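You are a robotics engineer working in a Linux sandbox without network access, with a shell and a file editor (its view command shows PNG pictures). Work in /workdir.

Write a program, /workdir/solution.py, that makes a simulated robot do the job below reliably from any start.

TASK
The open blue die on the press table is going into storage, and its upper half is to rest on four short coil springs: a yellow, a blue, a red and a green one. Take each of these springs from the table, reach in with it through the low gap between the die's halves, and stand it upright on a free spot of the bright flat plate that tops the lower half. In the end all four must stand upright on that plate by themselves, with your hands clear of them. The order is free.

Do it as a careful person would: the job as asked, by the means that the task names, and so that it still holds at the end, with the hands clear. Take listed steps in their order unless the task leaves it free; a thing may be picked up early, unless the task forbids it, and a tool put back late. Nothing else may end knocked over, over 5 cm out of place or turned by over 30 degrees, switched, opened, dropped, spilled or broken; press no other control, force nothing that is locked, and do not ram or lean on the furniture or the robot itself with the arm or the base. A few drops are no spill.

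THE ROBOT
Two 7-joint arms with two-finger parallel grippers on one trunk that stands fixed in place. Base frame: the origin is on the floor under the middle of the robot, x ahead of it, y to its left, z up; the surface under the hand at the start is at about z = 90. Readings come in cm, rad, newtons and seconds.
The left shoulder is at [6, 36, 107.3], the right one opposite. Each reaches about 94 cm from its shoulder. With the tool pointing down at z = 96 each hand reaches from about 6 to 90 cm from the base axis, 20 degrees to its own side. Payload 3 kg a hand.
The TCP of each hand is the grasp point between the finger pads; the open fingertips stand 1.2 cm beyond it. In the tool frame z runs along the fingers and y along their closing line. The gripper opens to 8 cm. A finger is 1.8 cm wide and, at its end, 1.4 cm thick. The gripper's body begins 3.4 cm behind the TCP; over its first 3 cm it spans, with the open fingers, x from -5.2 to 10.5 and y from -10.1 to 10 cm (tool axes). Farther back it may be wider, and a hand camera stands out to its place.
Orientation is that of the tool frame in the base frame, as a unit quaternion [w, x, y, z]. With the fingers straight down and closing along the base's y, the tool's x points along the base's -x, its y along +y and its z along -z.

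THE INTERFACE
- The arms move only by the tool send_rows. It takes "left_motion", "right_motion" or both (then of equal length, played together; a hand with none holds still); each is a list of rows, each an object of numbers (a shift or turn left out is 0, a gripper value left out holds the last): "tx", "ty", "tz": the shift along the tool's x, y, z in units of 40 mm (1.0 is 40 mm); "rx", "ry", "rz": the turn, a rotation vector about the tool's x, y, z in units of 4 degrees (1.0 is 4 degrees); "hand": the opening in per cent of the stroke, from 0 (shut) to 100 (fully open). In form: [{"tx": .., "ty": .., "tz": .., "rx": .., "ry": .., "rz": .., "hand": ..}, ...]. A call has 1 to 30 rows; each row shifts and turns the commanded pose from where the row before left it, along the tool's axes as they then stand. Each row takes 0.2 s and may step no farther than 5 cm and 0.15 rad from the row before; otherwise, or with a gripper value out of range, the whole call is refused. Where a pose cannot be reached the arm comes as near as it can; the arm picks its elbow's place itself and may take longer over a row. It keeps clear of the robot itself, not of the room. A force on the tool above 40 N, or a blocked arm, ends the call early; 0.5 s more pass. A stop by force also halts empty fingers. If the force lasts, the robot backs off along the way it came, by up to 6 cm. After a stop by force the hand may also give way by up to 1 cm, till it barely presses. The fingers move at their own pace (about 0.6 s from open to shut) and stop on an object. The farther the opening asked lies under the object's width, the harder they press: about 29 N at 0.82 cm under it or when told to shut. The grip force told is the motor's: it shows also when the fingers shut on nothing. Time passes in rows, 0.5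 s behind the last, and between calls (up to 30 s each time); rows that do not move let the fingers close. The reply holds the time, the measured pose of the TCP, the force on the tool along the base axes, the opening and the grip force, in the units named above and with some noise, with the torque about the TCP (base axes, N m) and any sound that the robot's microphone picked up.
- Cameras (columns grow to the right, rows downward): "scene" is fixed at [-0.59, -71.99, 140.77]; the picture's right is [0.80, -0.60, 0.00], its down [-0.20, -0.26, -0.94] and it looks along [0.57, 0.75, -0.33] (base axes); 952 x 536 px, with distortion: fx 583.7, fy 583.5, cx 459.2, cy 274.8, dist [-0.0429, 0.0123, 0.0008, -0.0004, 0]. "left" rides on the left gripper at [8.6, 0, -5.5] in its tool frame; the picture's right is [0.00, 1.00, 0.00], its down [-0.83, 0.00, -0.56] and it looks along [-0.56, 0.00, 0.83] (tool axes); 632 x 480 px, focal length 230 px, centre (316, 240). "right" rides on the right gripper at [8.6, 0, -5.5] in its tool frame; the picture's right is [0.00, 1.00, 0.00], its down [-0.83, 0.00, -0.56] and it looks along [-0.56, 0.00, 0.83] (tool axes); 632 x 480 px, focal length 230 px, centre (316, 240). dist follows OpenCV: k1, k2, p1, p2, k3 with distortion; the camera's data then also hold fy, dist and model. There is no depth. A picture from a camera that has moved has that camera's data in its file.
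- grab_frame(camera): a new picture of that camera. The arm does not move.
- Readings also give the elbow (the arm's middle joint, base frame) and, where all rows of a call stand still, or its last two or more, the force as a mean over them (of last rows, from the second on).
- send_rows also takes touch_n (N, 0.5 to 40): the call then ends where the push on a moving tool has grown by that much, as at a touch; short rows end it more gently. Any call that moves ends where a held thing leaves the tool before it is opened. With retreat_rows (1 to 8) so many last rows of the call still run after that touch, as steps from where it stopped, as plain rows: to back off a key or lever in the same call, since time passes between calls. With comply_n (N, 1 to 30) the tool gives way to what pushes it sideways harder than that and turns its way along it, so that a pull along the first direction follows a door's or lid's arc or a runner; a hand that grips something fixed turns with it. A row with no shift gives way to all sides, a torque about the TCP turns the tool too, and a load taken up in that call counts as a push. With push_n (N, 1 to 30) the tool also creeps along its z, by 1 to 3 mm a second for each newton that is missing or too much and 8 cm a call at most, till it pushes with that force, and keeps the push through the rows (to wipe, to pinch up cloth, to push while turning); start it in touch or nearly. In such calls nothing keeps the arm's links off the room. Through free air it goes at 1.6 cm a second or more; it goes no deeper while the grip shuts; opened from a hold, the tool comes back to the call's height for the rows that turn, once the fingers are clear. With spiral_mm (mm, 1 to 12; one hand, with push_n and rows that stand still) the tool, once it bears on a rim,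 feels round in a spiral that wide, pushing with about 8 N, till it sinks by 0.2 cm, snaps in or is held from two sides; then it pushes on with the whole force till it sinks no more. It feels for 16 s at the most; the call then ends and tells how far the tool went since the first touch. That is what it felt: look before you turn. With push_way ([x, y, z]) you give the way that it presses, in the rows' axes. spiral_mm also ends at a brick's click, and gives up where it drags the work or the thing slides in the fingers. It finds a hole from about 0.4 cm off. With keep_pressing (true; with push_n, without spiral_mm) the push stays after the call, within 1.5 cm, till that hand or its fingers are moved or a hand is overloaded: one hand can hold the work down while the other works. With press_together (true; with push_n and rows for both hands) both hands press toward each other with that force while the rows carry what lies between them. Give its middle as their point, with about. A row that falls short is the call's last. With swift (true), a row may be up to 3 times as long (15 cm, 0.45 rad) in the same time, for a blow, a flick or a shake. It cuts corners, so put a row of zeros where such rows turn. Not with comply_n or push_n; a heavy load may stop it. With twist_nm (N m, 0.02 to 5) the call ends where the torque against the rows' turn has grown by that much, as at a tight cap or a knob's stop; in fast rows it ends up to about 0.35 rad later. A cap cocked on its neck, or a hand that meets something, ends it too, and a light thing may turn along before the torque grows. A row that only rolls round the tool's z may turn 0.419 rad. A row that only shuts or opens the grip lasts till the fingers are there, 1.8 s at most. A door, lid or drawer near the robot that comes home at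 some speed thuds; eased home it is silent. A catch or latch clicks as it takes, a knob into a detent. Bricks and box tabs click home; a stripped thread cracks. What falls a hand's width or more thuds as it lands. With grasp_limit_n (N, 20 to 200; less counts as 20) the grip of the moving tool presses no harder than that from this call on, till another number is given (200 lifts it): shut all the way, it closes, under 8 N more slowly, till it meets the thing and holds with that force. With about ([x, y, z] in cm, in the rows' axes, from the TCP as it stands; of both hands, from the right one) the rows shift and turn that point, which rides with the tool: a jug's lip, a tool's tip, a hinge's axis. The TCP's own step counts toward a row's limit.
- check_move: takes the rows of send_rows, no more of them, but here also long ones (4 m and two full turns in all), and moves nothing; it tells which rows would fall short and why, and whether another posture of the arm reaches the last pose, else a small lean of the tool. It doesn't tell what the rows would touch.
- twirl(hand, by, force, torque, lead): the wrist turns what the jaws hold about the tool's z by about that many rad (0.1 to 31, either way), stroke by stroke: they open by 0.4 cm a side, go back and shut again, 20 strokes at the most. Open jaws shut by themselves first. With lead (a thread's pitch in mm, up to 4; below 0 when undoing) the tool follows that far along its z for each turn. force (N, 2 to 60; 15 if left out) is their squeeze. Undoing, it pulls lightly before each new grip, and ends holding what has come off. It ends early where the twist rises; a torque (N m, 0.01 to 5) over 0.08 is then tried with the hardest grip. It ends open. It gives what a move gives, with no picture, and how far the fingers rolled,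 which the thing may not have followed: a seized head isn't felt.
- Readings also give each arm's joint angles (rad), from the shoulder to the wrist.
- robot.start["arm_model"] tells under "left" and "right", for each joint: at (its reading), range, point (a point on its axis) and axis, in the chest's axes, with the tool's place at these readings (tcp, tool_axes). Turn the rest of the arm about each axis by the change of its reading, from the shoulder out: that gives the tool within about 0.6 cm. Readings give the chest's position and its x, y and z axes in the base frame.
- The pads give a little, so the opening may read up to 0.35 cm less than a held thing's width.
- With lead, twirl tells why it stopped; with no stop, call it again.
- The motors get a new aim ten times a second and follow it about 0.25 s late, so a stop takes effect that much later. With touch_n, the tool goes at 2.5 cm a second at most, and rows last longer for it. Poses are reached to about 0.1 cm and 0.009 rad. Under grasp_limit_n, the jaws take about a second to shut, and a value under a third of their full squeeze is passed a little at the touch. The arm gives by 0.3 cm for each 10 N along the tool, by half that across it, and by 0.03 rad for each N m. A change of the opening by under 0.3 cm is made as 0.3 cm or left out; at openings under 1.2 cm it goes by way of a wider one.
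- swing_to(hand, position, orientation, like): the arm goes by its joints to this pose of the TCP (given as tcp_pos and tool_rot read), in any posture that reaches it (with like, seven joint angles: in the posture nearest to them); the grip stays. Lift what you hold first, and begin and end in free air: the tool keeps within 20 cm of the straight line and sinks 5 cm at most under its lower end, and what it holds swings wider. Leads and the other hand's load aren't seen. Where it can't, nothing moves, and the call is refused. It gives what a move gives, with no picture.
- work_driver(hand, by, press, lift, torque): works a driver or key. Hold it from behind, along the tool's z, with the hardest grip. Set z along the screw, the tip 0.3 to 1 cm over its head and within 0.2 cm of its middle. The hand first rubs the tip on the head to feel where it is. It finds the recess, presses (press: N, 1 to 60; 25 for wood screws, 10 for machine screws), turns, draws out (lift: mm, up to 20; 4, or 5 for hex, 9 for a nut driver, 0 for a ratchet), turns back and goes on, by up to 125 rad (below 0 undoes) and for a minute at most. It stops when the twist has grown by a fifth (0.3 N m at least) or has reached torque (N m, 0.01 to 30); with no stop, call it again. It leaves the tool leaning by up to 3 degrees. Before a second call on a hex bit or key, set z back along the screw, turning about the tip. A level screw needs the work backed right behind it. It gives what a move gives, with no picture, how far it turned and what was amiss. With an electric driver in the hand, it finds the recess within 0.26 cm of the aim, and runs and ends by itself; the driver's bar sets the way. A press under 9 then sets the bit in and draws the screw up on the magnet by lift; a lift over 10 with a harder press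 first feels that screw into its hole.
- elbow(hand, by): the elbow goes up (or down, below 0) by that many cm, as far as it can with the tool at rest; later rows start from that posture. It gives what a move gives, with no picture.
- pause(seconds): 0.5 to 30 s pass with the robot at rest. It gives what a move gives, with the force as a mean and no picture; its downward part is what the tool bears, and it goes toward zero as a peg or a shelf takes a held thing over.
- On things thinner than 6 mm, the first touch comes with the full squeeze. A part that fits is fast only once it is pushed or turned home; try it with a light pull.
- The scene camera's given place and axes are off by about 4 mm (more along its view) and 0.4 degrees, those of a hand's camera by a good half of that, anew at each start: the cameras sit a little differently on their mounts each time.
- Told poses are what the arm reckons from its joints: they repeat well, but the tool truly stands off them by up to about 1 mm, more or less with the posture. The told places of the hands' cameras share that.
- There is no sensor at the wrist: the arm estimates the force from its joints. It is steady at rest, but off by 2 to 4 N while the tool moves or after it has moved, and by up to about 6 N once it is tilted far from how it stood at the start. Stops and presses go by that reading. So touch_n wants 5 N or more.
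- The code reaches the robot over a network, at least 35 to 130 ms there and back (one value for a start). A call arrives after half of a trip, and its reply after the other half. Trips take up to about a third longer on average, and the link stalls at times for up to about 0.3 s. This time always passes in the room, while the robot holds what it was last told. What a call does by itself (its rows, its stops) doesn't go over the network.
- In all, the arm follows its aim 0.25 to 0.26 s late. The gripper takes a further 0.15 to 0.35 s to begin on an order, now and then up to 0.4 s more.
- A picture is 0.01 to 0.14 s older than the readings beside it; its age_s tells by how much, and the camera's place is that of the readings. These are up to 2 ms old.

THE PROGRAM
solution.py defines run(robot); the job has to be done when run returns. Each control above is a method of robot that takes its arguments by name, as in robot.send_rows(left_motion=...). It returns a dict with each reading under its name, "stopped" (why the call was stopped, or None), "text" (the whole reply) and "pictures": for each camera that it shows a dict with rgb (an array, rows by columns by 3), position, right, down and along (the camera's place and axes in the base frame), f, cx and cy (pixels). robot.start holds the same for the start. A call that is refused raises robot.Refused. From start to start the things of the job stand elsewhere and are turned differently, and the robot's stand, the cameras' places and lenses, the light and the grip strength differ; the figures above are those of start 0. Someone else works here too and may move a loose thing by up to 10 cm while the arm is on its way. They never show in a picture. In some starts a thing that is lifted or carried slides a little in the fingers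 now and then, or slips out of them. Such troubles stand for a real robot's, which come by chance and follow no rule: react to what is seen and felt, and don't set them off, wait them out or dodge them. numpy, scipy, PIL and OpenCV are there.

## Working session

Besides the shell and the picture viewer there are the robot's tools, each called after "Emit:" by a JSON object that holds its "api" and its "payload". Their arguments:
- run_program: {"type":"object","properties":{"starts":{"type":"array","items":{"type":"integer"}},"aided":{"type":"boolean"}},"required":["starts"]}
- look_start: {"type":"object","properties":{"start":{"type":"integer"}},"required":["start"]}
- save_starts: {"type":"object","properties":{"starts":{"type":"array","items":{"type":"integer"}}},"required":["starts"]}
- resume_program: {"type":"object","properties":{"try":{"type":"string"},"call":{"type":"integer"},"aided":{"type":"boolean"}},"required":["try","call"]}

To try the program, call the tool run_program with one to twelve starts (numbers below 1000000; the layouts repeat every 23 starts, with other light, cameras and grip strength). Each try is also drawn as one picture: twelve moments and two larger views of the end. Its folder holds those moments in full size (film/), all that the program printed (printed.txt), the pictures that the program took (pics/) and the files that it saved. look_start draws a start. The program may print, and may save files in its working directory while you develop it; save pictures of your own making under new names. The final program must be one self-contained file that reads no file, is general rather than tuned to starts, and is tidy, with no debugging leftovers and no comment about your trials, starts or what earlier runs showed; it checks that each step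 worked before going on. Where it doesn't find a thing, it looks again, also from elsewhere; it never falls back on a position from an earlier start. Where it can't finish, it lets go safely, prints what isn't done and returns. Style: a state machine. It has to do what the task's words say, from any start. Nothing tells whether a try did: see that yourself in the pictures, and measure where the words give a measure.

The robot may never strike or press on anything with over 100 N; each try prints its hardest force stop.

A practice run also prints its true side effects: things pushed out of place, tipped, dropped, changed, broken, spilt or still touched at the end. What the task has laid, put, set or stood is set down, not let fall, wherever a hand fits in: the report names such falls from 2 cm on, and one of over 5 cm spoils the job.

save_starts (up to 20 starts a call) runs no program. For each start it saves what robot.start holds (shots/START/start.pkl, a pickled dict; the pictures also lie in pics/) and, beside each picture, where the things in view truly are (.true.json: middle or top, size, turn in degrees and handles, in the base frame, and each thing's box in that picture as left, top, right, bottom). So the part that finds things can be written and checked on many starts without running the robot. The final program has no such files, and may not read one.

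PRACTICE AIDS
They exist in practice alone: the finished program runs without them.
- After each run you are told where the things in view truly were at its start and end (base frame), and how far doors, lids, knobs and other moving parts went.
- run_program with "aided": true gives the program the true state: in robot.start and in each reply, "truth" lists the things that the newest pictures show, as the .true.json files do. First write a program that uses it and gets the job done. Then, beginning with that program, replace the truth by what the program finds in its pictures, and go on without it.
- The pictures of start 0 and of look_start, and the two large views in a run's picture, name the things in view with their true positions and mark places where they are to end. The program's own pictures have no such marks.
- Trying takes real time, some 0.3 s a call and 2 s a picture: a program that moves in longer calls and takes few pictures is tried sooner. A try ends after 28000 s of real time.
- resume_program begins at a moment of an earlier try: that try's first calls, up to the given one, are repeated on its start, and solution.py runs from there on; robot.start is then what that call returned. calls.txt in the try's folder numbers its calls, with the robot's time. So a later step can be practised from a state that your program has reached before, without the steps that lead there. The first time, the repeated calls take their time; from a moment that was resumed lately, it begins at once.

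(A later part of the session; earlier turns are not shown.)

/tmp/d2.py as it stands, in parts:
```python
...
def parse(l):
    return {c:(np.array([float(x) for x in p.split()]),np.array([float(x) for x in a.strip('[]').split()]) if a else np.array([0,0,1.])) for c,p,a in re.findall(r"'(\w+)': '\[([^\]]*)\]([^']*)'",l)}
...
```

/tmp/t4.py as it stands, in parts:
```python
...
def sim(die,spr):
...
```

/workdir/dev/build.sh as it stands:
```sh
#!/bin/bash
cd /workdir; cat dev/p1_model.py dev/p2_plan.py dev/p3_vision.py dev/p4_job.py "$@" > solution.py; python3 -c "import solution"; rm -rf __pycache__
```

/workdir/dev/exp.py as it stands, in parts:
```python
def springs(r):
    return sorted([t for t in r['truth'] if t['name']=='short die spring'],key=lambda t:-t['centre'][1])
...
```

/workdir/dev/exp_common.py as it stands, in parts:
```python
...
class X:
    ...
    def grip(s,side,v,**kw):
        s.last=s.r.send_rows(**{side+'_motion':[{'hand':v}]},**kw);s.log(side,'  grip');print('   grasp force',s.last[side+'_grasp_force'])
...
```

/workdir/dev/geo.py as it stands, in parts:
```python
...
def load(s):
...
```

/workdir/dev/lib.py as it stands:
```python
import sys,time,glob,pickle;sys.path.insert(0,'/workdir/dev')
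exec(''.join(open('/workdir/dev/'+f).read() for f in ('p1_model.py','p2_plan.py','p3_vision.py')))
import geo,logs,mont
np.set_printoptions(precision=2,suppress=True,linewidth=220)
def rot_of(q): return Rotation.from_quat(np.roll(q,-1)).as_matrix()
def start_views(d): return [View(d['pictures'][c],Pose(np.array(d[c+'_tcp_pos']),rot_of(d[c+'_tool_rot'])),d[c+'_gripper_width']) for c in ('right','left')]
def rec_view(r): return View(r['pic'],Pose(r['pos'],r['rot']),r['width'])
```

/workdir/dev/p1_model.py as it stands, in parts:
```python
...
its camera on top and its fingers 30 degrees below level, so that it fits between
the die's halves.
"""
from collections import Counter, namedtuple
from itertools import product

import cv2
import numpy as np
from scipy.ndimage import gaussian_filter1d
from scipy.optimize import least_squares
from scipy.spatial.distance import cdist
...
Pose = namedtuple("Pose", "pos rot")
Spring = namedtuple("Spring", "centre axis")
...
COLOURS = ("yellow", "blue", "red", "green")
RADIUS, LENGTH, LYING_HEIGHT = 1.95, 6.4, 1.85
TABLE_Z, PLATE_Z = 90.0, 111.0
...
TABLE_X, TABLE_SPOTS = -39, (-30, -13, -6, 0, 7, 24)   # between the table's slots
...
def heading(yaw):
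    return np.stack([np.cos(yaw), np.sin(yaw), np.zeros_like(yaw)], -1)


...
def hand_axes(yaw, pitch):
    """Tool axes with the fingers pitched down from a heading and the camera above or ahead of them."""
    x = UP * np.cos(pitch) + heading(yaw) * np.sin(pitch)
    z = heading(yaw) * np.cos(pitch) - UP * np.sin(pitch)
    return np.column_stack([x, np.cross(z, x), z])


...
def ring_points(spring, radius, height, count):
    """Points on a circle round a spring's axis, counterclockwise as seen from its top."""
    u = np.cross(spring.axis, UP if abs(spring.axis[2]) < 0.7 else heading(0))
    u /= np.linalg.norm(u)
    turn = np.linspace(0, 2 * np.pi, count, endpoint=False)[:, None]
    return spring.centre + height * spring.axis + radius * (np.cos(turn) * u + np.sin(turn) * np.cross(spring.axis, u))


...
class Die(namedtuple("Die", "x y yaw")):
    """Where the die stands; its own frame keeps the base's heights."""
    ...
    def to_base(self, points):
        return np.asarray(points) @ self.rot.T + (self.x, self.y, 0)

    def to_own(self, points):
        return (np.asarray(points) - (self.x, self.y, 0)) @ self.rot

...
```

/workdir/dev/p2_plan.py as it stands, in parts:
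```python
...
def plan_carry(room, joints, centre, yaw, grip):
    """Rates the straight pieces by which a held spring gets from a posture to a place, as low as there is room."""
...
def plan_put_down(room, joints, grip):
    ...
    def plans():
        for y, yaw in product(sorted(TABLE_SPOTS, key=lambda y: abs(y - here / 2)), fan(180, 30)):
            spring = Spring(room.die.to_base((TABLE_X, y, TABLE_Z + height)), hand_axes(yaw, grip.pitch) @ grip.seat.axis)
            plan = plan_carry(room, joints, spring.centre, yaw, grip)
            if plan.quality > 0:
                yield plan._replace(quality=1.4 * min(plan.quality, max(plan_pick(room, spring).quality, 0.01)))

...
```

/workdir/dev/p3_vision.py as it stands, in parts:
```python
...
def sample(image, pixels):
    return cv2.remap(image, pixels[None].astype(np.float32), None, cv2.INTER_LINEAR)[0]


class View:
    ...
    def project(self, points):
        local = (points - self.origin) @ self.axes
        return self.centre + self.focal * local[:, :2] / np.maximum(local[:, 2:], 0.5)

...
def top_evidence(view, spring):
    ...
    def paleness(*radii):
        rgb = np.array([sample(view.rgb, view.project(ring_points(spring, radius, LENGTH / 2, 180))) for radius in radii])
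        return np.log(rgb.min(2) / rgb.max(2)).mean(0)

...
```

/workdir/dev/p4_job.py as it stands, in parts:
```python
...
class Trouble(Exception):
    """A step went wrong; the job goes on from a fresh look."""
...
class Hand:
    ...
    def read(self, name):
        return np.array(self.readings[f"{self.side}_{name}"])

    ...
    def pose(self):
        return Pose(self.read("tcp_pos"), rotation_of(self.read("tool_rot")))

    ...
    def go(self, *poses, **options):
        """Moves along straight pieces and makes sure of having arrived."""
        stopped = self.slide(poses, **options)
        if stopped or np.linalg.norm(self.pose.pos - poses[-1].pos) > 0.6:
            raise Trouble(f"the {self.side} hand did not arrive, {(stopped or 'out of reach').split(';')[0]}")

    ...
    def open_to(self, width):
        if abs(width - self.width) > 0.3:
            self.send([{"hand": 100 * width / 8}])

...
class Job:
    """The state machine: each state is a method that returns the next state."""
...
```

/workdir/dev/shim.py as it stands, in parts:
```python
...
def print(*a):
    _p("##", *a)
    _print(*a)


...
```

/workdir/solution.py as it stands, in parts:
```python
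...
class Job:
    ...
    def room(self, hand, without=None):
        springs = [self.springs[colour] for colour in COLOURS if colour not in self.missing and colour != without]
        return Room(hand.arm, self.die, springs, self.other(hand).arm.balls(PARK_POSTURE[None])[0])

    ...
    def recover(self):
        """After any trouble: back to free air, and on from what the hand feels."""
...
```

```bash
cat /tmp/o1.txt /tmp/o2.txt | cut -c1-200; top -bn1 | head -12
```

```text
10 red [-34.4   -6.61] 0.85 27s 
18 green [-46.23 -25.2 ] 0.82 19s 
6 green [-43.19 -31.32] 0.84 26s 
1 yellow [-48.5   17.64] 0.82 11s 
18 yellow [-44.37  23.51] 0.84 19s 
10 green [-41.41 -32.71] 0.85 33s 
4 yellow [-31.61   4.63] 0.84 14s 
6 red [-45.42  -9.18] 0.84 34s 
22 green [-34.98 -18.2 ] 0.84 16s 
6 blue [-41.64   6.75] 0.84 28s 
11 blue [-32.94   0.  ] 0.85 23s 
17 blue [-48.91  -2.33] 0.88 32s 
0 blue [-35.27  -1.99] 0.83 27s 
1 yellow [-36.55  14.53] 0.82 14s 
13 red [-39.06  -3.85] 0.83 16s 
11 yellow [-42.71  10.25] 0.85 18s 
3 green [-38.2  -34.41] 0.85 21s 
18 blue [-36.62   4.38] 0.82 20s 
4 red [-48.95 -12.53] 0.89 23s 
19 red [-41.92 -18.43] 0.85 52s 
6 red [-40.94 -11.61] 0.84 33s 
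19 green [-33.28 -24.62] 0.88 34s 
0 blue [-48.71   8.86] 0.83 27s 
13 red [-41.62  -0.87] 0.83 16s 
19 blue [-36.37  -0.74] 0.86 47s 
10 yellow [-42.08  19.16] 0.84 27s 
22 yellow [-42.35  27.41] 0.84 28s 
4 red [-47.11 -10.26] 0.89 24s 
9 yellow [-42.11  13.37] 0.85 14s 
14 blue [-43.29  10.47] 0.83 48s 
9 red [-32.9  -10.73] 0.84 22s 
5 blue [-35.39  12.99] 0.87 47s 
10 yellow [-36.55  23.18] 0.85 32s 
12 red [-46.41 -18.25] 0.81 25s 
10 blue [-46.27  -2.16] 0.85 31s 
10 green [-35.83 -30.82] 0.85 37s 
10 red [-49.55 -14.26] 0.85 35s 
2 red [-44.72 -14.02] 0.84 24s 
1 yellow [-34.66  21.13] 0.82 25s 
12 red [-34.9  -15.18] 0.81 26s 
7 green [-33.15 -28.53] 0.83 26s 
18 red [-47.9  -10.29] 0.82 28s 
8 yellow [-36.16  33.33] 0.84 20s 
18 red [-34.98 -14.4 ] 0.82 24s 
top - 19:36:06 up  4:53,  0 users,  load average: 2.14, 1.84, 1.47
Tasks: 85 total, 3 running, 82 sleep, 0 d-sleep, 0 stopped, 0 zombie
%Cpu(s):100.0 us,  0.0 sy,  0.0 ni,  0.0 id,  0.0 wa,  0.0 hi,  0.0 si,  0.0 st 
MiB Mem :   3984.7 total,   3193.5 free,    501.6 used,    521.2 buff/cache     
MiB Swap:      0.0 total,      0.0 free,      0.0 used.   3483.1 avail Mem 

  PID USER      PR  NI    VIRT    RES    SHR S  %CPU  %MEM     TIME+ COMMAND
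 6544 agent     20   0  510664 111900  51788 R  98.3   2.7   9:48.08 python3.13
 6545 agent     20   0  506692 107840  51696 R  98.3   2.6   9:50.00 python3.13
    1 root      10 -10   66560  14040  10036 S   0.0   0.3   1:12.29 process_a+
    2 root      20   0       0      0      0 S   0.0   0.0   0:00.00 kthreadd
    3 root      20   0       0      0      0 S   0.0   0.0   0:00.00 pool_work+
```

```bash
cd /workdir; cat > dev/shim_fault.py <<'E'


# ---- development fault injection
_rng = np.random.default_rng()
_count = Counter()
_choose, _enter = Job.choose, Job.enter


def _choose2(self):
    if "mode" not in _count:
        _count["mode"] = MODE(self)
    n = len(self.stood)
    if _count["mode"] == 0 and not _count["m", n]:
        _count["m", n] = 1
        todo = [c for c in COLOURS if c not in self.stood and c not in self.missing]
        for c in list(_rng.permutation(todo))[:2]:
            for _ in range(100):
                p = self.springs[c].centre + _rng.uniform(3, 10) * heading(_rng.uniform(0, 6.3))
                if -50 < self.die.to_own(p)[0] < -29 and all(np.linalg.norm(p - s.centre) > 5 for k, s in self.springs.items() if k != c):
                    print("INJECT move", c, self.springs[c].centre, p)
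                    self.springs[c] = self.springs[c]._replace(centre=p)
                    break
    return _choose(self)


def _enter2(self):
    n = len(self.stood)
    if _count["mode"] == 1 and n in (1, 3) and not _count["d", n]:
        _count["d", n] = 1
        gate, over, near, goal = self.plan.way[2:]
        self.hand.go(gate, over)
        k = _rng.uniform(0, 1)
        self.goal = goal
        if _rng.uniform() < 0.5:
            self.hand.go(Pose(over.pos + k * (near.pos - over.pos), over.rot))
        else:
            self.hand.go(near, Pose(near.pos + k * (goal.pos - near.pos), over.rot))
        print("INJECT drop", self.colour, self.die.to_own(self.hand.pose.pos))
        self.hand.open_to(6)
        self.hand.open_to(0)
        raise Trouble("injected")
    return _enter(self)


Job.choose, Job.enter = _choose2, _enter2
E
echo 'MODE = lambda job: 0' > /tmp/mode.py; dev/build.sh dev/shim.py dev/shim_fault.py /tmp/mode.py; cat /tmp/o1.txt /tmp/o2.txt | awk '{print $(NF-1)}' | sort | head -3
```

```text
0.81
0.81
0.82
```

Emit:
{"api": "run_program", "payload": {"starts": [115,118,119,120,1,5], "aided": true}}

```text
start 115: the program ran to its end; ended at 226 s after 99 calls; force stops 0; side effects: none; picture: runs/015_start115/film.png
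truly, at the start (base frame, cm): short die spring middle [43.9, 21.8, 93.2], turned 24.0 degrees; die nest top [83.0, 3.0, 111.0], turned -90.0 degrees; short die spring middle [44.3, -29.2, 93.2], turned -148.0 degrees; short die spring middle [42.7, 7.5, 93.2], turned 71.0 degrees; short die spring middle [44.3, -11.0, 93.2], turned 127.0 degrees
truly, at the end (base frame, cm): short die spring middle [78.3, 3.6, 114.2], turned 13.0 degrees; die nest top [83.0, 3.0, 111.0], turned -90.0 degrees; short die spring middle [72.4, 3.6, 114.2], turned -76.0 degrees; short die spring middle [75.0, -3.4, 114.2], turned 54.0 degrees; short die spring middle [74.3, 10.5, 114.2], turned 142.0 degrees
truly, parts that move: die lifter pad slides from 0 (shut) to 52 (open) mm: -0 at the start, -0 to -0 on the way, -0 at the end
INJECT move blue [42.85  7.86 93.2 ] [49.78  6.36 93.2 ]
INJECT move green [ 44.62 -28.47  93.2 ] [ 37.17 -25.66  93.2 ]
Trouble: the blue spring is not to be seen.
INJECT move red [ 44.52 -10.37  93.2 ] [ 37.86 -16.7   93.2 ]
INJECT move green [ 44.54 -29.36  93.2 ] [ 49.08 -26.33  93.2 ]
INJECT move green [ 49.08 -26.33  93.2 ] [ 50.12 -30.53  93.2 ]
INJECT move red [ 44.36 -11.41  93.2 ] [47.29 -3.3  93.2 ]
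Trouble: the red spring is not to be seen.
INJECT move green [ 44.71 -29.3   93.2 ] [ 50.8  -23.25  93.2 ]
Trouble: the green spring is not to be seen.
All four springs stand on the plate.

start 118: the program ran to its end; ended at 216 s after 94 calls; force stops 0; side effects: none; picture: runs/015_start118/film.png
truly, at the start (base frame, cm): short die spring middle [38.3, 25.5, 93.2], turned 117.0 degrees; die nest top [78.0, -2.0, 111.0], turned -90.0 degrees; short die spring middle [37.8, -30.8, 93.2], turned -157.0 degrees; short die spring middle [39.5, 3.8, 93.2], turned -112.0 degrees; short die spring middle [38.2, -15.3, 93.2], turned 27.0 degrees
truly, at the end (base frame, cm): short die spring middle [67.5, -1.9, 114.2], turned 98.0 degrees; die nest top [78.0, -2.0, 111.0], turned -90.0 degrees; short die spring middle [69.3, 5.0, 114.2], turned -111.0 degrees; short die spring middle [73.6, -1.9, 114.2], turned -116.0 degrees; short die spring middle [70.2, -8.9, 114.2], turned 61.0 degrees
truly, parts that move: die lifter pad slides from 0 (shut) to 52 (open) mm: -0 at the start, -0 to -0 on the way, -0 at the end
INJECT move blue [39.19  3.76 93.2 ] [32.9   6.03 93.2 ]
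INJECT move red [ 37.78 -14.93  93.2 ] [ 42.94 -10.18  93.2 ]
Trouble: the blue spring is not as it was.
INJECT move green [ 37.36 -30.17  93.2 ] [ 35.03 -32.49  93.2 ]
INJECT move yellow [38.06 25.31 93.2 ] [38.04 32.73 93.2 ]
INJECT move yellow [38.04 32.73 93.2 ] [35.48 35.56 93.2 ]
INJECT move green [ 37.91 -30.26  93.2 ] [ 39.89 -26.55  93.2 ]
Trouble: the green spring is not as it was.
INJECT move yellow [35.48 35.56 93.2 ] [38.58 43.5  93.2 ]
Trouble: the yellow spring is not to be seen.
All four springs stand on the plate.

start 119: the program ran to its end; ended at 230 s after 113 calls; force stops 0; side effects: none; picture: runs/015_start119/film.png
truly, at the start (base frame, cm): short die spring middle [39.0, 8.4, 93.2], turned -109.0 degrees; die nest top [78.0, 3.0, 111.0], turned -90.0 degrees; short die spring middle [39.0, -25.1, 93.2], turned -143.0 degrees; short die spring middle [39.5, -4.9, 93.2], turned 159.0 degrees; short die spring middle [38.3, -11.1, 93.2], turned -91.0 degrees
truly, at the end (base frame, cm): short die spring middle [73.2, 3.1, 114.2], turned -83.0 degrees; die nest top [78.0, 3.0, 111.0], turned -90.0 degrees; short die spring middle [67.3, 3.0, 114.2], turned -71.0 degrees; short die spring middle [69.9, -4.0, 114.2], turned -169.0 degrees; short die spring middle [70.0, 10.0, 114.2], turned -11.0 degrees
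truly, parts that move: die lifter pad slides from 0 (shut) to 52 (open) mm: -0 at the start, -0 to -0 on the way, -0 at the end
INJECT move blue [39.48 -5.23 93.2 ] [40.07  2.13 93.2 ]
INJECT move red [ 38.12 -11.3   93.2 ] [ 42.05 -18.9   93.2 ]
INJECT move red [ 38.67 -10.36  93.2 ] [ 34.89 -15.37  93.2 ]
INJECT move blue [39.75 -4.76 93.2 ] [37.67 -9.8  93.2 ]
Trouble: the blue spring is not to be seen.
INJECT move red [ 38.71 -10.92  93.2 ] [41.14 -5.39 93.2 ]
INJECT move green [ 39.48 -24.55  93.2 ] [ 36.84 -27.7   93.2 ]
Trouble: the red spring is not to be seen.
INJECT move green [ 39.36 -24.72  93.2 ] [ 37.06 -21.46  93.2 ]
Trouble: the green spring is not as it was.
All four springs stand on the plate.

start 120: the program ran to its end; ended at 354 s after 138 calls; force stops 0; side effects: none; picture: runs/015_start120/film.png
truly, at the start (base frame, cm): short die spring middle [47.0, 28.2, 93.2], turned 118.0 degrees; die nest top [88.0, -2.0, 111.0], turned -90.0 degrees; short die spring middle [45.3, -27.9, 93.2], turned -121.0 degrees; short die spring middle [46.0, 5.7, 93.2], turned 151.0 degrees; short die spring middle [46.5, -10.7, 93.2], turned -66.0 degrees
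truly, at the end (base frame, cm): short die spring middle [80.2, -8.8, 114.2], turned 98.0 degrees; die nest top [88.0, -2.0, 111.0], turned -90.0 degrees; short die spring middle [80.2, 5.2, 114.2], turned 78.0 degrees; short die spring middle [78.2, -1.8, 114.2], turned 159.0 degrees; short die spring middle [83.6, -1.8, 114.2], turned -63.0 degrees
truly, parts that move: die lifter pad slides from 0 (shut) to 52 (open) mm: -0 at the start, -0 to -0 on the way, -0 at the end
INJECT move green [ 45.05 -27.59  93.2 ] [ 46.41 -21.02  93.2 ]
INJECT move blue [45.95  5.59 93.2 ] [50.07 -0.96 93.2 ]
Trouble: the blue spring is not to be seen.
INJECT move blue [46.15  5.82 93.2 ] [55.46  7.59 93.2 ]
INJECT move yellow [47.29 28.48 93.2 ] [50.44 26.87 93.2 ]
Trouble: the right hand did not arrive, stopped in row 15 (right hand): the held thing left the tool.
Trouble: the right hand did not arrive, stopped in row 5 (right hand): the held thing left the tool.
INJECT move blue [40.41 13.46 91.85] [43.26 20.24 91.85]
INJECT move green [54.21 -8.48 91.85] [ 54.68 -16.06  91.85]
Trouble: the green spring is not as it was.
INJECT move blue [40.46 12.82 91.85] [46.41  6.69 91.85]
Trouble: the blue spring is not to be seen.
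All four springs stand on the plate.

start 1: the program ran to its end; ended at 198 s after 89 calls; force stops 0; side effects: none; picture: runs/015_start1/film.png
truly, at the start (base frame, cm): short die spring middle [43.0, 17.8, 93.2], turned -85.0 degrees; die nest top [83.0, -2.0, 111.0], turned -90.0 degrees; short die spring middle [41.5, -16.1, 93.2], turned -73.0 degrees; short die spring middle [42.2, 0.3, 93.2], turned -24.0 degrees; short die spring middle [43.0, -8.6, 93.2], turned -90.0 degrees
truly, at the end (base frame, cm): short die spring middle [73.1, -1.7, 114.2], turned -134.0 degrees; short die spring middle [75.6, 5.5, 114.2], turned -52.0 degrees; short die spring middle [78.8, -1.6, 114.2], turned -13.0 degrees; short die spring middle [75.3, -8.6, 114.2], turned -75.0 degrees
truly, parts that move: die lifter pad slides from 0 (shut) to 52 (open) mm: -0 at the start, -0 to -0 on the way, -0 at the end
INJECT move green [ 41.82 -16.33  93.2 ] [ 37.87 -11.2   93.2 ]
INJECT move yellow [43.29 17.84 93.2 ] [52.3  18.43 93.2 ]
INJECT move green [ 41.51 -16.63  93.2 ] [ 47.18 -11.93  93.2 ]
INJECT move yellow [52.3  18.43 93.2 ] [52.53 10.71 93.2 ]
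INJECT move green [ 41.47 -16.46  93.2 ] [46.88 -9.98 93.2 ]
INJECT move yellow [52.53 10.71 93.2 ] [49.65  2.57 93.2 ]
Trouble: the yellow spring is not to be seen.
INJECT move yellow [43.23 17.7  93.2 ] [46.97 14.3  93.2 ]
Trouble: the yellow spring is not to be seen.
All four springs stand on the plate.

start 5: the program ran to its end; ended at 305 s after 107 calls; force stops 0; side effects: none; picture: runs/015_start5/film.png
truly, at the start (base frame, cm): short die spring middle [47.0, 28.2, 93.2], turned 118.0 degrees; die nest top [88.0, -2.0, 111.0], turned -90.0 degrees; short die spring middle [45.3, -27.9, 93.2], turned -121.0 degrees; short die spring middle [46.0, 5.7, 93.2], turned 151.0 degrees; short die spring middle [46.5, -10.7, 93.2], turned -66.0 degrees
truly, at the end (base frame, cm): short die spring middle [77.7, -1.7, 114.2], turned 118.0 degrees; die nest top [88.0, -2.0, 111.0], turned -90.0 degrees; short die spring middle [79.9, 5.0, 114.2], turned -103.0 degrees; short die spring middle [83.9, -1.8, 114.2], turned 141.0 degrees; short die spring middle [80.1, -9.0, 114.2], turned -82.0 degrees
truly, parts that move: die lifter pad slides from 0 (shut) to 52 (open) mm: -0 at the start, -0 to -0 on the way, -0 at the end
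INJECT move red [ 46.53 -10.81  93.2 ] [46.61 -4.23 93.2 ]
INJECT move blue [46.04  5.39 93.2 ] [53.75  5.48 93.2 ]
Trouble: the red spring is not to be seen.
INJECT move green [ 45.01 -27.81  93.2 ] [ 50.8  -28.47  93.2 ]
INJECT move red [ 46.27 -11.    93.2 ] [ 42.25 -18.66  93.2 ]
Trouble: the red spring is not to be seen.
INJECT move yellow [46.89 28.32 93.2 ] [44.1  19.09 93.2 ]
INJECT move green [ 45.42 -27.92  93.2 ] [ 38.93 -25.36  93.2 ]
Trouble: the yellow spring is not as it was.
Trouble: the green spring is not as it was.
INJECT move yellow [46.89 28.46 93.2 ] [49.62 35.66 93.2 ]
Trouble: the yellow spring is not to be seen.
All four springs stand on the plate.
```

```bash
cd /workdir; echo 'MODE = lambda job: 1' > /tmp/mode.py; dev/build.sh dev/shim.py dev/shim_fault.py /tmp/mode.py
```

```text
(no output)
```

Emit:
{"api": "run_program", "payload": {"starts": [115,118,119,120,1,5], "aided": true}}

```text
start 115: the program ran to its end; ended at 247 s after 108 calls; force stops 0; side effects: none; picture: runs/016_start115/film.png
truly, at the start (base frame, cm): short die spring middle [43.9, 21.8, 93.2], turned 24.0 degrees; die nest top [83.0, 3.0, 111.0], turned -90.0 degrees; short die spring middle [44.3, -29.2, 93.2], turned -148.0 degrees; short die spring middle [42.7, 7.5, 93.2], turned 71.0 degrees; short die spring middle [44.3, -11.0, 93.2], turned 127.0 degrees
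truly, at the end (base frame, cm): short die spring middle [74.7, 10.5, 114.2], turned 59.0 degrees; die nest top [83.0, 3.0, 111.0], turned -90.0 degrees; short die spring middle [72.4, 3.5, 114.2], turned -67.0 degrees; short die spring middle [78.5, 3.7, 114.2], turned 58.0 degrees; short die spring middle [75.0, -3.4, 114.2], turned 143.0 degrees
truly, parts that move: die lifter pad slides from 0 (shut) to 52 (open) mm: -0 at the start, -0 to -0 on the way, -0 at the end
INJECT drop red [-13.26  -5.51 115.07]
Trouble: injected.
INJECT drop green [-15.2   -0.06 116.05]
Trouble: injected.
All four springs stand on the plate.

start 118: the program ran to its end; ended at 249 s after 112 calls; force stops 0; side effects: none; picture: runs/016_start118/film.png
truly, at the start (base frame, cm): short die spring middle [38.3, 25.5, 93.2], turned 117.0 degrees; die nest top [78.0, -2.0, 111.0], turned -90.0 degrees; short die spring middle [37.8, -30.8, 93.2], turned -157.0 degrees; short die spring middle [39.5, 3.8, 93.2], turned -112.0 degrees; short die spring middle [38.2, -15.3, 93.2], turned 27.0 degrees
truly, at the end (base frame, cm): short die spring middle [69.9, 5.1, 114.2], turned 83.0 degrees; die nest top [78.0, -2.0, 111.0], turned -90.0 degrees; short die spring middle [66.8, -1.9, 114.2], turned -126.0 degrees; short die spring middle [73.7, -1.9, 114.2], turned -116.0 degrees; short die spring middle [70.1, -8.9, 114.2], turned 64.0 degrees
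truly, parts that move: die lifter pad slides from 0 (shut) to 52 (open) mm: -0 at the start, -0 to -0 on the way, -0 at the end
INJECT drop red [-15.02  -5.1  117.42]
Trouble: injected.
INJECT drop green [-13.54   0.02 115.11]
Trouble: injected.
All four springs stand on the plate.

start 119: the program ran to its end; ended at 253 s after 114 calls; force stops 0; side effects: none; picture: runs/016_start119/film.png
truly, at the start (base frame, cm): short die spring middle [39.0, 8.4, 93.2], turned -109.0 degrees; die nest top [78.0, 3.0, 111.0], turned -90.0 degrees; short die spring middle [39.0, -25.1, 93.2], turned -143.0 degrees; short die spring middle [39.5, -4.9, 93.2], turned 159.0 degrees; short die spring middle [38.3, -11.1, 93.2], turned -91.0 degrees
truly, at the end (base frame, cm): short die spring middle [73.4, 3.0, 114.2], turned -117.0 degrees; die nest top [78.0, 3.0, 111.0], turned -90.0 degrees; short die spring middle [67.2, 3.0, 114.2], turned -112.0 degrees; short die spring middle [69.7, -3.9, 114.2], turned -157.0 degrees; short die spring middle [70.2, 10.1, 114.2], turned -75.0 degrees
truly, parts that move: die lifter pad slides from 0 (shut) to 52 (open) mm: -0 at the start, -0 to -0 on the way, -0 at the end
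INJECT drop blue [-14.97  -5.05 115.36]
Trouble: injected.
INJECT drop green [-12.61  -0.   115.06]
Trouble: injected.
All four springs stand on the plate.

start 120: the program ran to its end; ended at 657 s after 276 calls; force stops 0; side effects: none; picture: runs/016_start120/film.png
truly, at the start (base frame, cm): short die spring middle [47.0, 28.2, 93.2], turned 118.0 degrees; die nest top [88.0, -2.0, 111.0], turned -90.0 degrees; short die spring middle [45.3, -27.9, 93.2], turned -121.0 degrees; short die spring middle [46.0, 5.7, 93.2], turned 151.0 degrees; short die spring middle [46.5, -10.7, 93.2], turned -66.0 degrees
truly, at the end (base frame, cm): short die spring middle [79.9, 5.1, 114.2], turned 83.0 degrees; die nest top [88.0, -2.0, 111.0], turned -90.0 degrees; short die spring middle [77.8, -1.8, 114.2], turned -157.0 degrees; short die spring middle [80.2, -8.8, 114.2], turned 98.0 degrees; short die spring middle [83.5, -1.6, 114.2], turned -56.0 degrees
truly, parts that move: die lifter pad slides from 0 (shut) to 52 (open) mm: -0 at the start, -0 to -0 on the way, -0 at the end
Trouble: the blue spring has slid in the fingers.
Trouble: the blue spring has slid in the fingers.
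Trouble: the right hand did not arrive, stopped in row 13 (right hand): the held thing left the tool.
INJECT drop blue [-14.97  -5.04 118.25]
Trouble: injected.
Trouble: the yellow spring has slid in the fingers.
Trouble: the yellow spring has slid in the fingers.
Trouble: the yellow spring has slid in the fingers.
Trouble: the right hand did not arrive, stopped in row 11 (right hand): the held thing left the tool.
Trouble: the right hand did not arrive, stopped in row 1 (right hand): the held thing left the tool.
Trouble: the right hand did not arrive, stopped in row 10 (right hand): the held thing left the tool.
Trouble: the green spring has slid in the fingers.
Trouble: the left hand did not arrive, stopped in row 19 (left hand): the held thing left the tool.
Trouble: the left hand did not arrive, stopped in row 10 (left hand): the held thing left the tool.
Trouble: the left hand did not arrive, stopped in row 15 (left hand): the held thing left the tool.
Trouble: the left hand did not arrive, stopped in row 2 (left hand): the held thing left the tool.
All four springs stand on the plate.

start 1: the program ran to its end; ended at 248 s after 110 calls; force stops 0; side effects: none; picture: runs/016_start1/film.png
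truly, at the start (base frame, cm): short die spring middle [43.0, 17.8, 93.2], turned -85.0 degrees; die nest top [83.0, -2.0, 111.0], turned -90.0 degrees; short die spring middle [41.5, -16.1, 93.2], turned -73.0 degrees; short die spring middle [42.2, 0.3, 93.2], turned -24.0 degrees; short die spring middle [43.0, -8.6, 93.2], turned -90.0 degrees
truly, at the end (base frame, cm): short die spring middle [73.1, -1.6, 114.2], turned -134.0 degrees; short die spring middle [75.5, 5.4, 114.2], turned -52.0 degrees; short die spring middle [78.9, -1.6, 114.2], turned -32.0 degrees; short die spring middle [75.6, -8.6, 114.2], turned -80.0 degrees
truly, parts that move: die lifter pad slides from 0 (shut) to 52 (open) mm: -0 at the start, -0 to -0 on the way, -0 at the end
INJECT drop red [-15.04  -5.13 116.98]
Trouble: injected.
INJECT drop yellow [-15.26  -0.12 117.7 ]
Trouble: injected.
All four springs stand on the plate.

start 5: the program ran to its end; ended at 319 s after 124 calls; force stops 0; side effects: none; picture: runs/016_start5/film.png
truly, at the start (base frame, cm): short die spring middle [47.0, 28.2, 93.2], turned 118.0 degrees; die nest top [88.0, -2.0, 111.0], turned -90.0 degrees; short die spring middle [45.3, -27.9, 93.2], turned -121.0 degrees; short die spring middle [46.0, 5.7, 93.2], turned 151.0 degrees; short die spring middle [46.5, -10.7, 93.2], turned -66.0 degrees
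truly, at the end (base frame, cm): short die spring middle [80.5, 5.4, 114.2], turned 133.0 degrees; die nest top [88.0, -2.0, 111.0], turned -90.0 degrees; short die spring middle [80.4, -8.8, 114.2], turned -65.0 degrees; short die spring middle [77.6, -2.0, 114.2], turned 112.0 degrees; short die spring middle [83.9, -1.9, 114.2], turned -56.0 degrees
truly, parts that move: die lifter pad slides from 0 (shut) to 52 (open) mm: -0 at the start, -0 to -0 on the way, -0 at the end
INJECT drop blue [-15.04  -5.08 118.25]
Trouble: injected.
INJECT drop blue [-13.5    0.02 114.99]
Trouble: injected.
All four springs stand on the plate.
```

```bash
cd /workdir; grep -l "lifter" shots/*/pics/*.true.json | head -3; python3 - <<'E'
import json,glob
for f in sorted(glob.glob('/workdir/shots/*/pics/*.true.json'))[:200]:
    d=json.load(open(f))
    t=d if isinstance(d,list) else d.get('things',d)
    if any('lifter' in x.get('name','') for x in t):
        for x in t:
            if 'spring' not in x['name']: print(x)
        print(f);break
E
ls runs/014_start119/pics | tail -5; ls runs/014_start119/film
```

```text
shots/0/pics/000_left.true.json
shots/0/pics/000_right.true.json
shots/0/pics/000_scene.true.json
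{'name': 'die nest', 'top': [83.0, 3.0, 111.0], 'size': [39.2, 37.7], 'yaw': -90.0}
{'name': 'die lifter pad', 'centre': [83.0, 3.0, 110.4], 'moves': 'slides', 'axis': [0.0, 0.0, -1.0], 'now': -0.0, 'shut_open': [0.0, 5.2], 'box': [167, 273, 329, 357]}
/workdir/shots/0/pics/000_left.true.json
084_left.png
087_left.json
087_left.png
093_left.json
093_left.png
00_0s.png
01_10s.png
02_29s.png
03_44s.png
04_59s.png
05_70s.png
06_86s.png
07_102s.png
08_117s.png
09_133s.png
10_154s.png
11_172s.png
```

View /workdir/runs/014_start119/pics/093_left.png

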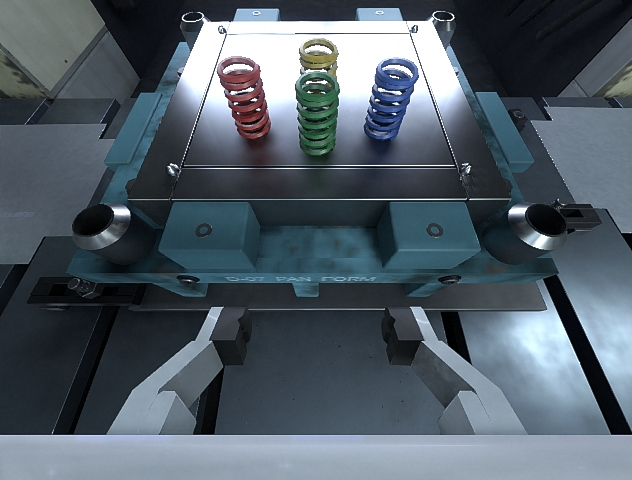

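View /workdir/runs/014_start119/film/11_172s.png

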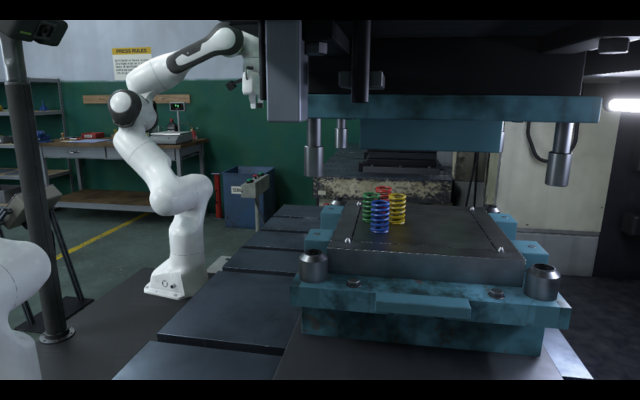

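```bash
cd /workdir; cat > /tmp/t8.py <<'E'
src=open('/tmp/t4.py').read().split('for s in range')[0]
exec(src)
d,die,spr=geo.load(0)
rel=[np.array(p,float)-(die[0],die[1],0) for p in spr]
for x,y,a in eval(sys.argv[1]):
    D=Die(x,y,np.radians(a))
    t=time.time();w,out=sim(D,[D.to_base(p) for p in rel])
    print(x,y,a,'%.2f'%w,'%.0fs'%(time.time()-t),' | '.join(out) if w<0.7 else '',flush=True)
E
(timeout 550 python3 /tmp/t8.py "[(93,3,0),(93,13,0),(93,-7,0),(98,3,0),(83,3,8),(88,-2,-8)]" > /tmp/o1.txt & timeout 550 python3 /tmp/t8.py "[(73,3,0),(73,13,0),(73,-7,0),(68,3,0),(78,8,-8),(78,-2,8)]" > /tmp/o2.txt; wait); cat /tmp/o1.txt /tmp/o2.txt | cut -c1-200; python3 -m pyflakes --version; awk 'length>120{print FILENAME": "FNR": "length}' dev/p1_model.py dev/p2_plan.py dev/p3_vision.py dev/p4_job.py
```

```text
93 3 0 0.72 51s 
93 13 0 0.77 46s 
93 -7 0 0.88 39s 
98 3 0 0.82 45s 
83 3 8 0.87 44s 
88 -2 -8 0.84 45s 
73 3 0 0.86 28s 
73 13 0 0.79 48s 
73 -7 0 0.83 25s 
68 3 0 0.71 43s 
78 8 -8 0.81 53s 
78 -2 8 0.78 52s 
dev/p2_plan.py: 202: 122
dev/p3_vision.py: 183: 122
python3.13: No module named pyflakes
```

```bash
cd /workdir; python3 - <<'E'
import re
def sub(f,a,b):
    s=open(f).read(); assert s.count(a)==1,(f,a); open(f,'w').write(s.replace(a,b))
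sub('dev/p1_model.py','''the die's halves.
"""''','''the die's halves.

The job is a state machine (class Job):

    survey -> choose -> approach -> take -> carry -> enter -> place -> choose ... -> finish

A spring that is not where it was leads to search, one that cannot be stood as it is
held leads to put_down, and any step that fails leads to recover.
"""''')
sub('dev/p2_plan.py','''            spring = Spring(room.die.to_base((TABLE_X, y, TABLE_Z + height)), hand_axes(yaw, grip.pitch) @ grip.seat.axis)
            plan = plan_carry(room, joints, spring.centre, yaw, grip)
            if plan.quality > 0:
''','''            centre = room.die.to_base((TABLE_X, y, TABLE_Z + height))
            plan = plan_carry(room, joints, centre, yaw, grip)
            if plan.quality > 0:
                spring = Spring(centre, hand_axes(yaw, grip.pitch) @ grip.seat.axis)
''')
sub('dev/p3_vision.py','''        rgb = np.array([sample(view.rgb, view.project(ring_points(spring, radius, LENGTH / 2, 180))) for radius in radii])
''','''        rings = [view.project(ring_points(spring, radius, LENGTH / 2, 180)) for radius in radii]
        rgb = np.array([sample(view.rgb, ring) for ring in rings])
''')
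E
dev/build.sh; python3 - <<'E'
import ast,re,collections
src=open('/workdir/solution.py').read()
t=ast.parse(src)
names=set()
for n in ast.walk(t):
    if isinstance(n,(ast.FunctionDef,ast.ClassDef)): names.add(n.name)
    if isinstance(n,ast.Name) and isinstance(n.ctx,ast.Store): names.add(n.id)
    if isinstance(n,ast.alias): names.add(n.asname or n.name)
    if isinstance(n,ast.arg): names.add(n.arg)
    if isinstance(n,ast.Attribute) and isinstance(n.ctx,ast.Store): names.add(n.attr)
used=collections.Counter()
for n in ast.walk(t):
    if isinstance(n,ast.Name) and isinstance(n.ctx,ast.Load): used[n.id]+=1
    if isinstance(n,ast.Attribute) and isinstance(n.ctx,ast.Load): used[n.attr]+=1
print([n for n in names if not used[n]], len(src.split('\n')), max(map(len,src.split('\n'))))
print(re.findall(r'.*(?:open\(|truth|pickle|trial|debug).*',src))
E
dev/build.sh dev/shim.py
```

```text
['__init__', '_'] 1126 120
[]
```

Emit:
{"api": "run_program", "payload": {"starts": [124,125,126,127,128,129,130,131,132,133,134,135]}}

```text
start 124: the program ran to its end; ended at 210 s after 90 calls; force stops 0; side effects: none; picture: runs/017_start124/film.png
truly, at the start (base frame, cm): short die spring middle [44.8, 30.4, 93.2], turned -159.0 degrees; die nest top [83.0, 8.0, 111.0], turned -90.0 degrees; short die spring middle [42.6, -7.4, 93.2], turned 28.0 degrees; short die spring middle [44.7, 15.3, 93.2], turned 39.0 degrees; short die spring middle [44.2, 0.2, 93.2], turned 172.0 degrees
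truly, at the end (base frame, cm): short die spring middle [72.4, 8.2, 114.2], turned 131.0 degrees; die nest top [83.0, 8.0, 111.0], turned -90.0 degrees; short die spring middle [78.6, 8.2, 114.2], turned 58.0 degrees; short die spring middle [75.4, 1.0, 114.2], turned 17.0 degrees; short die spring middle [75.0, 15.3, 114.2], turned -142.0 degrees
truly, parts that move: die lifter pad slides from 0 (shut) to 52 (open) mm: -0 at the start, -0 to -0 on the way, -0 at the end
Trouble: the right hand did not arrive, stopped in row 10 (right hand): the held thing left the tool.
All four springs stand on the plate.

start 125: the program ran to its end; ended at 300 s after 117 calls; force stops 0; side effects: none; picture: runs/017_start125/film.png
truly, at the start (base frame, cm): short die spring middle [41.9, 35.1, 93.2], turned 73.0 degrees; die nest top [83.0, 8.0, 111.0], turned -90.0 degrees; short die spring middle [41.5, -18.4, 93.2], turned -140.0 degrees; short die spring middle [43.0, 10.1, 93.2], turned 5.0 degrees; short die spring middle [42.6, -6.3, 93.2], turned -19.0 degrees
truly, at the end (base frame, cm): short die spring middle [72.9, 8.2, 114.2], turned 54.0 degrees; die nest top [83.0, 8.0, 111.0], turned -90.0 degrees; short die spring middle [75.3, 1.2, 114.2], turned -104.0 degrees; short die spring middle [78.8, 8.2, 114.2], turned 14.0 degrees; short die spring middle [75.1, 15.3, 114.2], turned 23.0 degrees
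truly, parts that move: die lifter pad slides from 0 (shut) to 52 (open) mm: -0 at the start, -0 to -0 on the way, -0 at the end
Trouble: the blue spring has slid in the fingers.
Trouble: the red spring has slid in the fingers.
Trouble: the right hand did not arrive, stopped in row 6 (right hand): the held thing left the tool.
Trouble: the red spring has slid in the fingers.
All four springs stand on the plate.

start 126: the program ran to its end; ended at 182 s after 71 calls; force stops 0; side effects: none; picture: runs/017_start126/film.png
truly, at the start (base frame, cm): short die spring middle [43.9, 26.6, 93.2], turned 14.0 degrees; die nest top [83.0, 8.0, 111.0], turned -90.0 degrees; short die spring middle [42.3, -21.8, 93.2], turned 80.0 degrees; short die spring middle [43.0, 11.9, 93.2], turned -161.0 degrees; short die spring middle [44.3, -5.7, 93.2], turned -23.0 degrees
truly, at the end (base frame, cm): short die spring middle [75.2, 15.2, 114.2], turned 38.0 degrees; die nest top [83.0, 8.0, 111.0], turned -90.0 degrees; short die spring middle [72.7, 8.2, 114.2], turned 140.0 degrees; short die spring middle [78.7, 8.2, 114.2], turned -168.0 degrees; short die spring middle [75.4, 1.3, 114.2], turned -31.0 degrees
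truly, parts that move: die lifter pad slides from 0 (shut) to 52 (open) mm: -0 at the start, -0 to -0 on the way, -0 at the end
All four springs stand on the plate.

start 127: the program ran to its end; ended at 196 s after 74 calls; force stops 0; side effects: none; picture: runs/017_start127/film.png
truly, at the start (base frame, cm): short die spring middle [43.4, 22.3, 93.2], turned 29.0 degrees; die nest top [83.0, 3.0, 111.0], turned -90.0 degrees; short die spring middle [41.9, -29.0, 93.2], turned -7.0 degrees; short die spring middle [42.9, 0.1, 93.2], turned 77.0 degrees; short die spring middle [42.2, -7.9, 93.2], turned 43.0 degrees
truly, at the end (base frame, cm): short die spring middle [75.6, 10.5, 114.2], turned 63.0 degrees; die nest top [83.0, 3.0, 111.0], turned -90.0 degrees; short die spring middle [72.7, 3.4, 114.2], turned 4.0 degrees; short die spring middle [79.1, 3.3, 114.2], turned 77.0 degrees; short die spring middle [75.7, -3.7, 114.2], turned 51.0 degrees
truly, parts that move: die lifter pad slides from 0 (shut) to 52 (open) mm: -0 at the start, -0 to -0 on the way, -0 at the end
All four springs stand on the plate.

start 128: the program ran to its end; ended at 160 s after 71 calls; force stops 0; side effects: none; picture: runs/017_start128/film.png
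truly, at the start (base frame, cm): short die spring middle [45.0, 22.0, 93.2], turned 135.0 degrees; die nest top [83.0, 3.0, 111.0], turned -90.0 degrees; short die spring middle [44.6, -8.1, 93.2], turned -27.0 degrees; short die spring middle [45.6, 13.9, 93.2], turned -152.0 degrees; short die spring middle [43.7, 6.7, 93.2], turned -166.0 degrees; clamp nut middle [61.2, 37.2, 94.6], turned -90.0 degrees
truly, at the end (base frame, cm): short die spring middle [72.8, 3.3, 114.2], turned 136.0 degrees; die nest top [83.0, 3.0, 111.0], turned -90.0 degrees; short die spring middle [75.4, -3.8, 114.2], turned -22.0 degrees; short die spring middle [75.1, 10.4, 114.2], turned -156.0 degrees; short die spring middle [78.8, 3.3, 114.2], turned -168.0 degrees
truly, parts that move: die lifter pad slides from 0 (shut) to 52 (open) mm: -0 at the start, -0 to -0 on the way, -0 at the end
All four springs stand on the plate.

start 129: the program ran to its end; ended at 199 s after 71 calls; force stops 0; side effects: none; picture: runs/017_start129/film.png
truly, at the start (base frame, cm): short die spring middle [49.7, 21.9, 93.2], turned 2.0 degrees; die nest top [88.0, -2.0, 111.0], turned -90.0 degrees; short die spring middle [48.3, -19.4, 93.2], turned 49.0 degrees; short die spring middle [48.1, 3.6, 93.2], turned 6.0 degrees; short die spring middle [49.9, -10.2, 93.2], turned 15.0 degrees; clamp nut middle [66.2, 32.2, 94.6], turned -90.0 degrees; front die strap middle [66.2, 34.0, 92.8], turned -90.0 degrees
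truly, at the end (base frame, cm): short die spring middle [78.1, -1.8, 114.2], turned 3.0 degrees; die nest top [88.0, -2.0, 111.0], turned -90.0 degrees; short die spring middle [80.6, 5.1, 114.2], turned 104.0 degrees; short die spring middle [84.1, -2.0, 114.2], turned 14.0 degrees; short die spring middle [80.7, -9.0, 114.2], turned 20.0 degrees
truly, parts that move: die lifter pad slides from 0 (shut) to 52 (open) mm: -0 at the start, -0 to -0 on the way, -0 at the end
All four springs stand on the plate.

start 130: the program ran to its end; ended at 182 s after 71 calls; force stops 0; side effects: none; picture: runs/017_start130/film.png
truly, at the start (base frame, cm): short die spring middle [43.0, 26.2, 93.2], turned -90.0 degrees; die nest top [83.0, 8.0, 111.0], turned -90.0 degrees; short die spring middle [44.0, -17.7, 93.2], turned 167.0 degrees; short die spring middle [43.6, 20.0, 93.2], turned 103.0 degrees; short die spring middle [41.8, 3.5, 93.2], turned 159.0 degrees
truly, at the end (base frame, cm): short die spring middle [74.8, 14.9, 114.2], turned -53.0 degrees; die nest top [83.0, 8.0, 111.0], turned -90.0 degrees; short die spring middle [72.5, 8.0, 114.2], turned -143.0 degrees; short die spring middle [75.2, 0.9, 114.2], turned 39.0 degrees; short die spring middle [78.6, 8.1, 114.2], turned 148.0 degrees
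truly, parts that move: die lifter pad slides from 0 (shut) to 52 (open) mm: -0 at the start, -0 to -0 on the way, -0 at the end
All four springs stand on the plate.

start 131: the program ran to its end; ended at 328 s after 145 calls; force stops 0; side effects: spring tipped; spring on the floor; picture: runs/017_start131/film.png
truly, at the start (base frame, cm): short die spring middle [42.6, 9.5, 93.2], turned -59.0 degrees; die nest top [83.0, -2.0, 111.0], turned -90.0 degrees; short die spring middle [42.9, -34.1, 93.2], turned 47.0 degrees; short die spring middle [45.1, -4.8, 93.2], turned -25.0 degrees; short die spring middle [43.6, -15.0, 93.2], turned -123.0 degrees
truly, at the end (base frame, cm): short die spring middle [35.3, 5.0, 1.8], turned 177.0 degrees; die nest top [83.0, -2.0, 111.0], turned -90.0 degrees; short die spring middle [74.9, 5.2, 114.2], turned 73.0 degrees; short die spring middle [78.6, -1.9, 114.2], turned -32.0 degrees; short die spring middle [75.0, -8.8, 114.2], turned -82.0 degrees
truly, parts that move: die lifter pad slides from 0 (shut) to 52 (open) mm: -0 at the start, -0 to -0 on the way, -0 at the end
Trouble: the right hand did not arrive, stopped in row 8 (right hand): the held thing left the tool.
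Trouble: the red spring has slid in the fingers.
Not on the plate: yellow.

start 132: the program ran to its end; ended at 188 s after 74 calls; force stops 0; side effects: none; picture: runs/017_start132/film.png
truly, at the start (base frame, cm): short die spring middle [42.1, 22.6, 93.2], turned -122.0 degrees; die nest top [83.0, 3.0, 111.0], turned -90.0 degrees; short die spring middle [41.3, -32.6, 93.2], turned -103.0 degrees; short die spring middle [41.5, -1.2, 93.2], turned 75.0 degrees; short die spring middle [43.0, -8.8, 93.2], turned -90.0 degrees
truly, at the end (base frame, cm): short die spring middle [75.1, -3.7, 114.2], turned -136.0 degrees; die nest top [83.0, 3.0, 111.0], turned -90.0 degrees; short die spring middle [72.8, 3.3, 114.2], turned -82.0 degrees; short die spring middle [78.8, 3.3, 114.2], turned 64.0 degrees; short die spring middle [75.2, 10.3, 114.2], turned -75.0 degrees
truly, parts that move: die lifter pad slides from 0 (shut) to 52 (open) mm: -0 at the start, -0 to -0 on the way, -0 at the end
All four springs stand on the plate.

start 133: the program ran to its end; ended at 389 s after 169 calls; force stops 0; side effects: none; picture: runs/017_start133/film.png
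truly, at the start (base frame, cm): short die spring middle [38.3, 23.3, 93.2], turned 96.0 degrees; die nest top [78.0, 3.0, 111.0], turned -90.0 degrees; short die spring middle [37.6, -25.2, 93.2], turned 71.0 degrees; short die spring middle [38.0, 11.6, 93.2], turned -19.0 degrees; short die spring middle [37.5, -12.1, 93.2], turned -1.0 degrees
truly, at the end (base frame, cm): short die spring middle [73.5, 3.2, 114.2], turned 75.0 degrees; die nest top [78.0, 3.0, 111.0], turned -90.0 degrees; short die spring middle [69.8, 10.2, 114.2], turned 107.0 degrees; short die spring middle [67.5, 3.2, 114.2], turned 157.0 degrees; short die spring middle [69.9, -3.7, 114.2], turned 13.0 degrees
truly, parts that move: die lifter pad slides from 0 (shut) to 52 (open) mm: -0 at the start, -0 to -0 on the way, -0 at the end
Trouble: the right hand did not arrive, stopped in row 7 (right hand): the held thing left the tool.
Trouble: the right hand did not arrive, stopped in row 7 (right hand): the held thing left the tool.
Trouble: the right hand did not arrive, stopped in row 5 (right hand): the held thing left the tool.
Trouble: the left hand did not arrive, stopped in row 18 (left hand): the held thing left the tool.
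Trouble: the left hand did not arrive, stopped in row 5 (left hand): the held thing left the tool.
Trouble: the left hand did not arrive, stopped in row 7 (left hand): the held thing left the tool.
Trouble: the blue spring is not as it was.
All four springs stand on the plate.

start 134: the program ran to its end; ended at 206 s after 72 calls; force stops 0; side effects: none; picture: runs/017_start134/film.png
truly, at the start (base frame, cm): short die spring middle [47.8, 30.5, 93.2], turned -109.0 degrees; die nest top [88.0, 8.0, 111.0], turned -90.0 degrees; short die spring middle [49.0, -24.6, 93.2], turned 53.0 degrees; short die spring middle [49.0, 13.2, 93.2], turned -60.0 degrees; short die spring middle [49.1, -6.4, 93.2], turned -142.0 degrees
truly, at the end (base frame, cm): short die spring middle [80.0, 15.4, 114.2], turned -163.0 degrees; die nest top [88.0, 8.0, 111.0], turned -90.0 degrees; short die spring middle [77.5, 8.4, 114.2], turned 54.0 degrees; short die spring middle [83.6, 8.5, 114.2], turned -68.0 degrees; short die spring middle [80.2, 1.5, 114.2], turned -157.0 degrees
truly, parts that move: die lifter pad slides from 0 (shut) to 52 (open) mm: -0 at the start, -0 to -0 on the way, -0 at the end
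All four springs stand on the plate.

start 135: the program ran to its end; ended at 167 s after 71 calls; force stops 0; side effects: none; picture: runs/017_start135/film.png
truly, at the start (base frame, cm): short die spring middle [38.0, 27.7, 93.2], turned 30.0 degrees; die nest top [78.0, 8.0, 111.0], turned -90.0 degrees; short die spring middle [39.6, -19.4, 93.2], turned -167.0 degrees; short die spring middle [38.4, 12.1, 93.2], turned -151.0 degrees; short die spring middle [38.5, 1.3, 93.2], turned 48.0 degrees
truly, at the end (base frame, cm): short die spring middle [70.4, 15.2, 114.2], turned -9.0 degrees; die nest top [78.0, 8.0, 111.0], turned -90.0 degrees; short die spring middle [67.8, 8.0, 114.2], turned -111.0 degrees; short die spring middle [73.8, 8.1, 114.2], turned -146.0 degrees; short die spring middle [70.4, 1.1, 114.2], turned 38.0 degrees
truly, parts that move: die lifter pad slides from 0 (shut) to 52 (open) mm: -0 at the start, -0 to -0 on the way, -0 at the end
All four springs stand on the plate.
```

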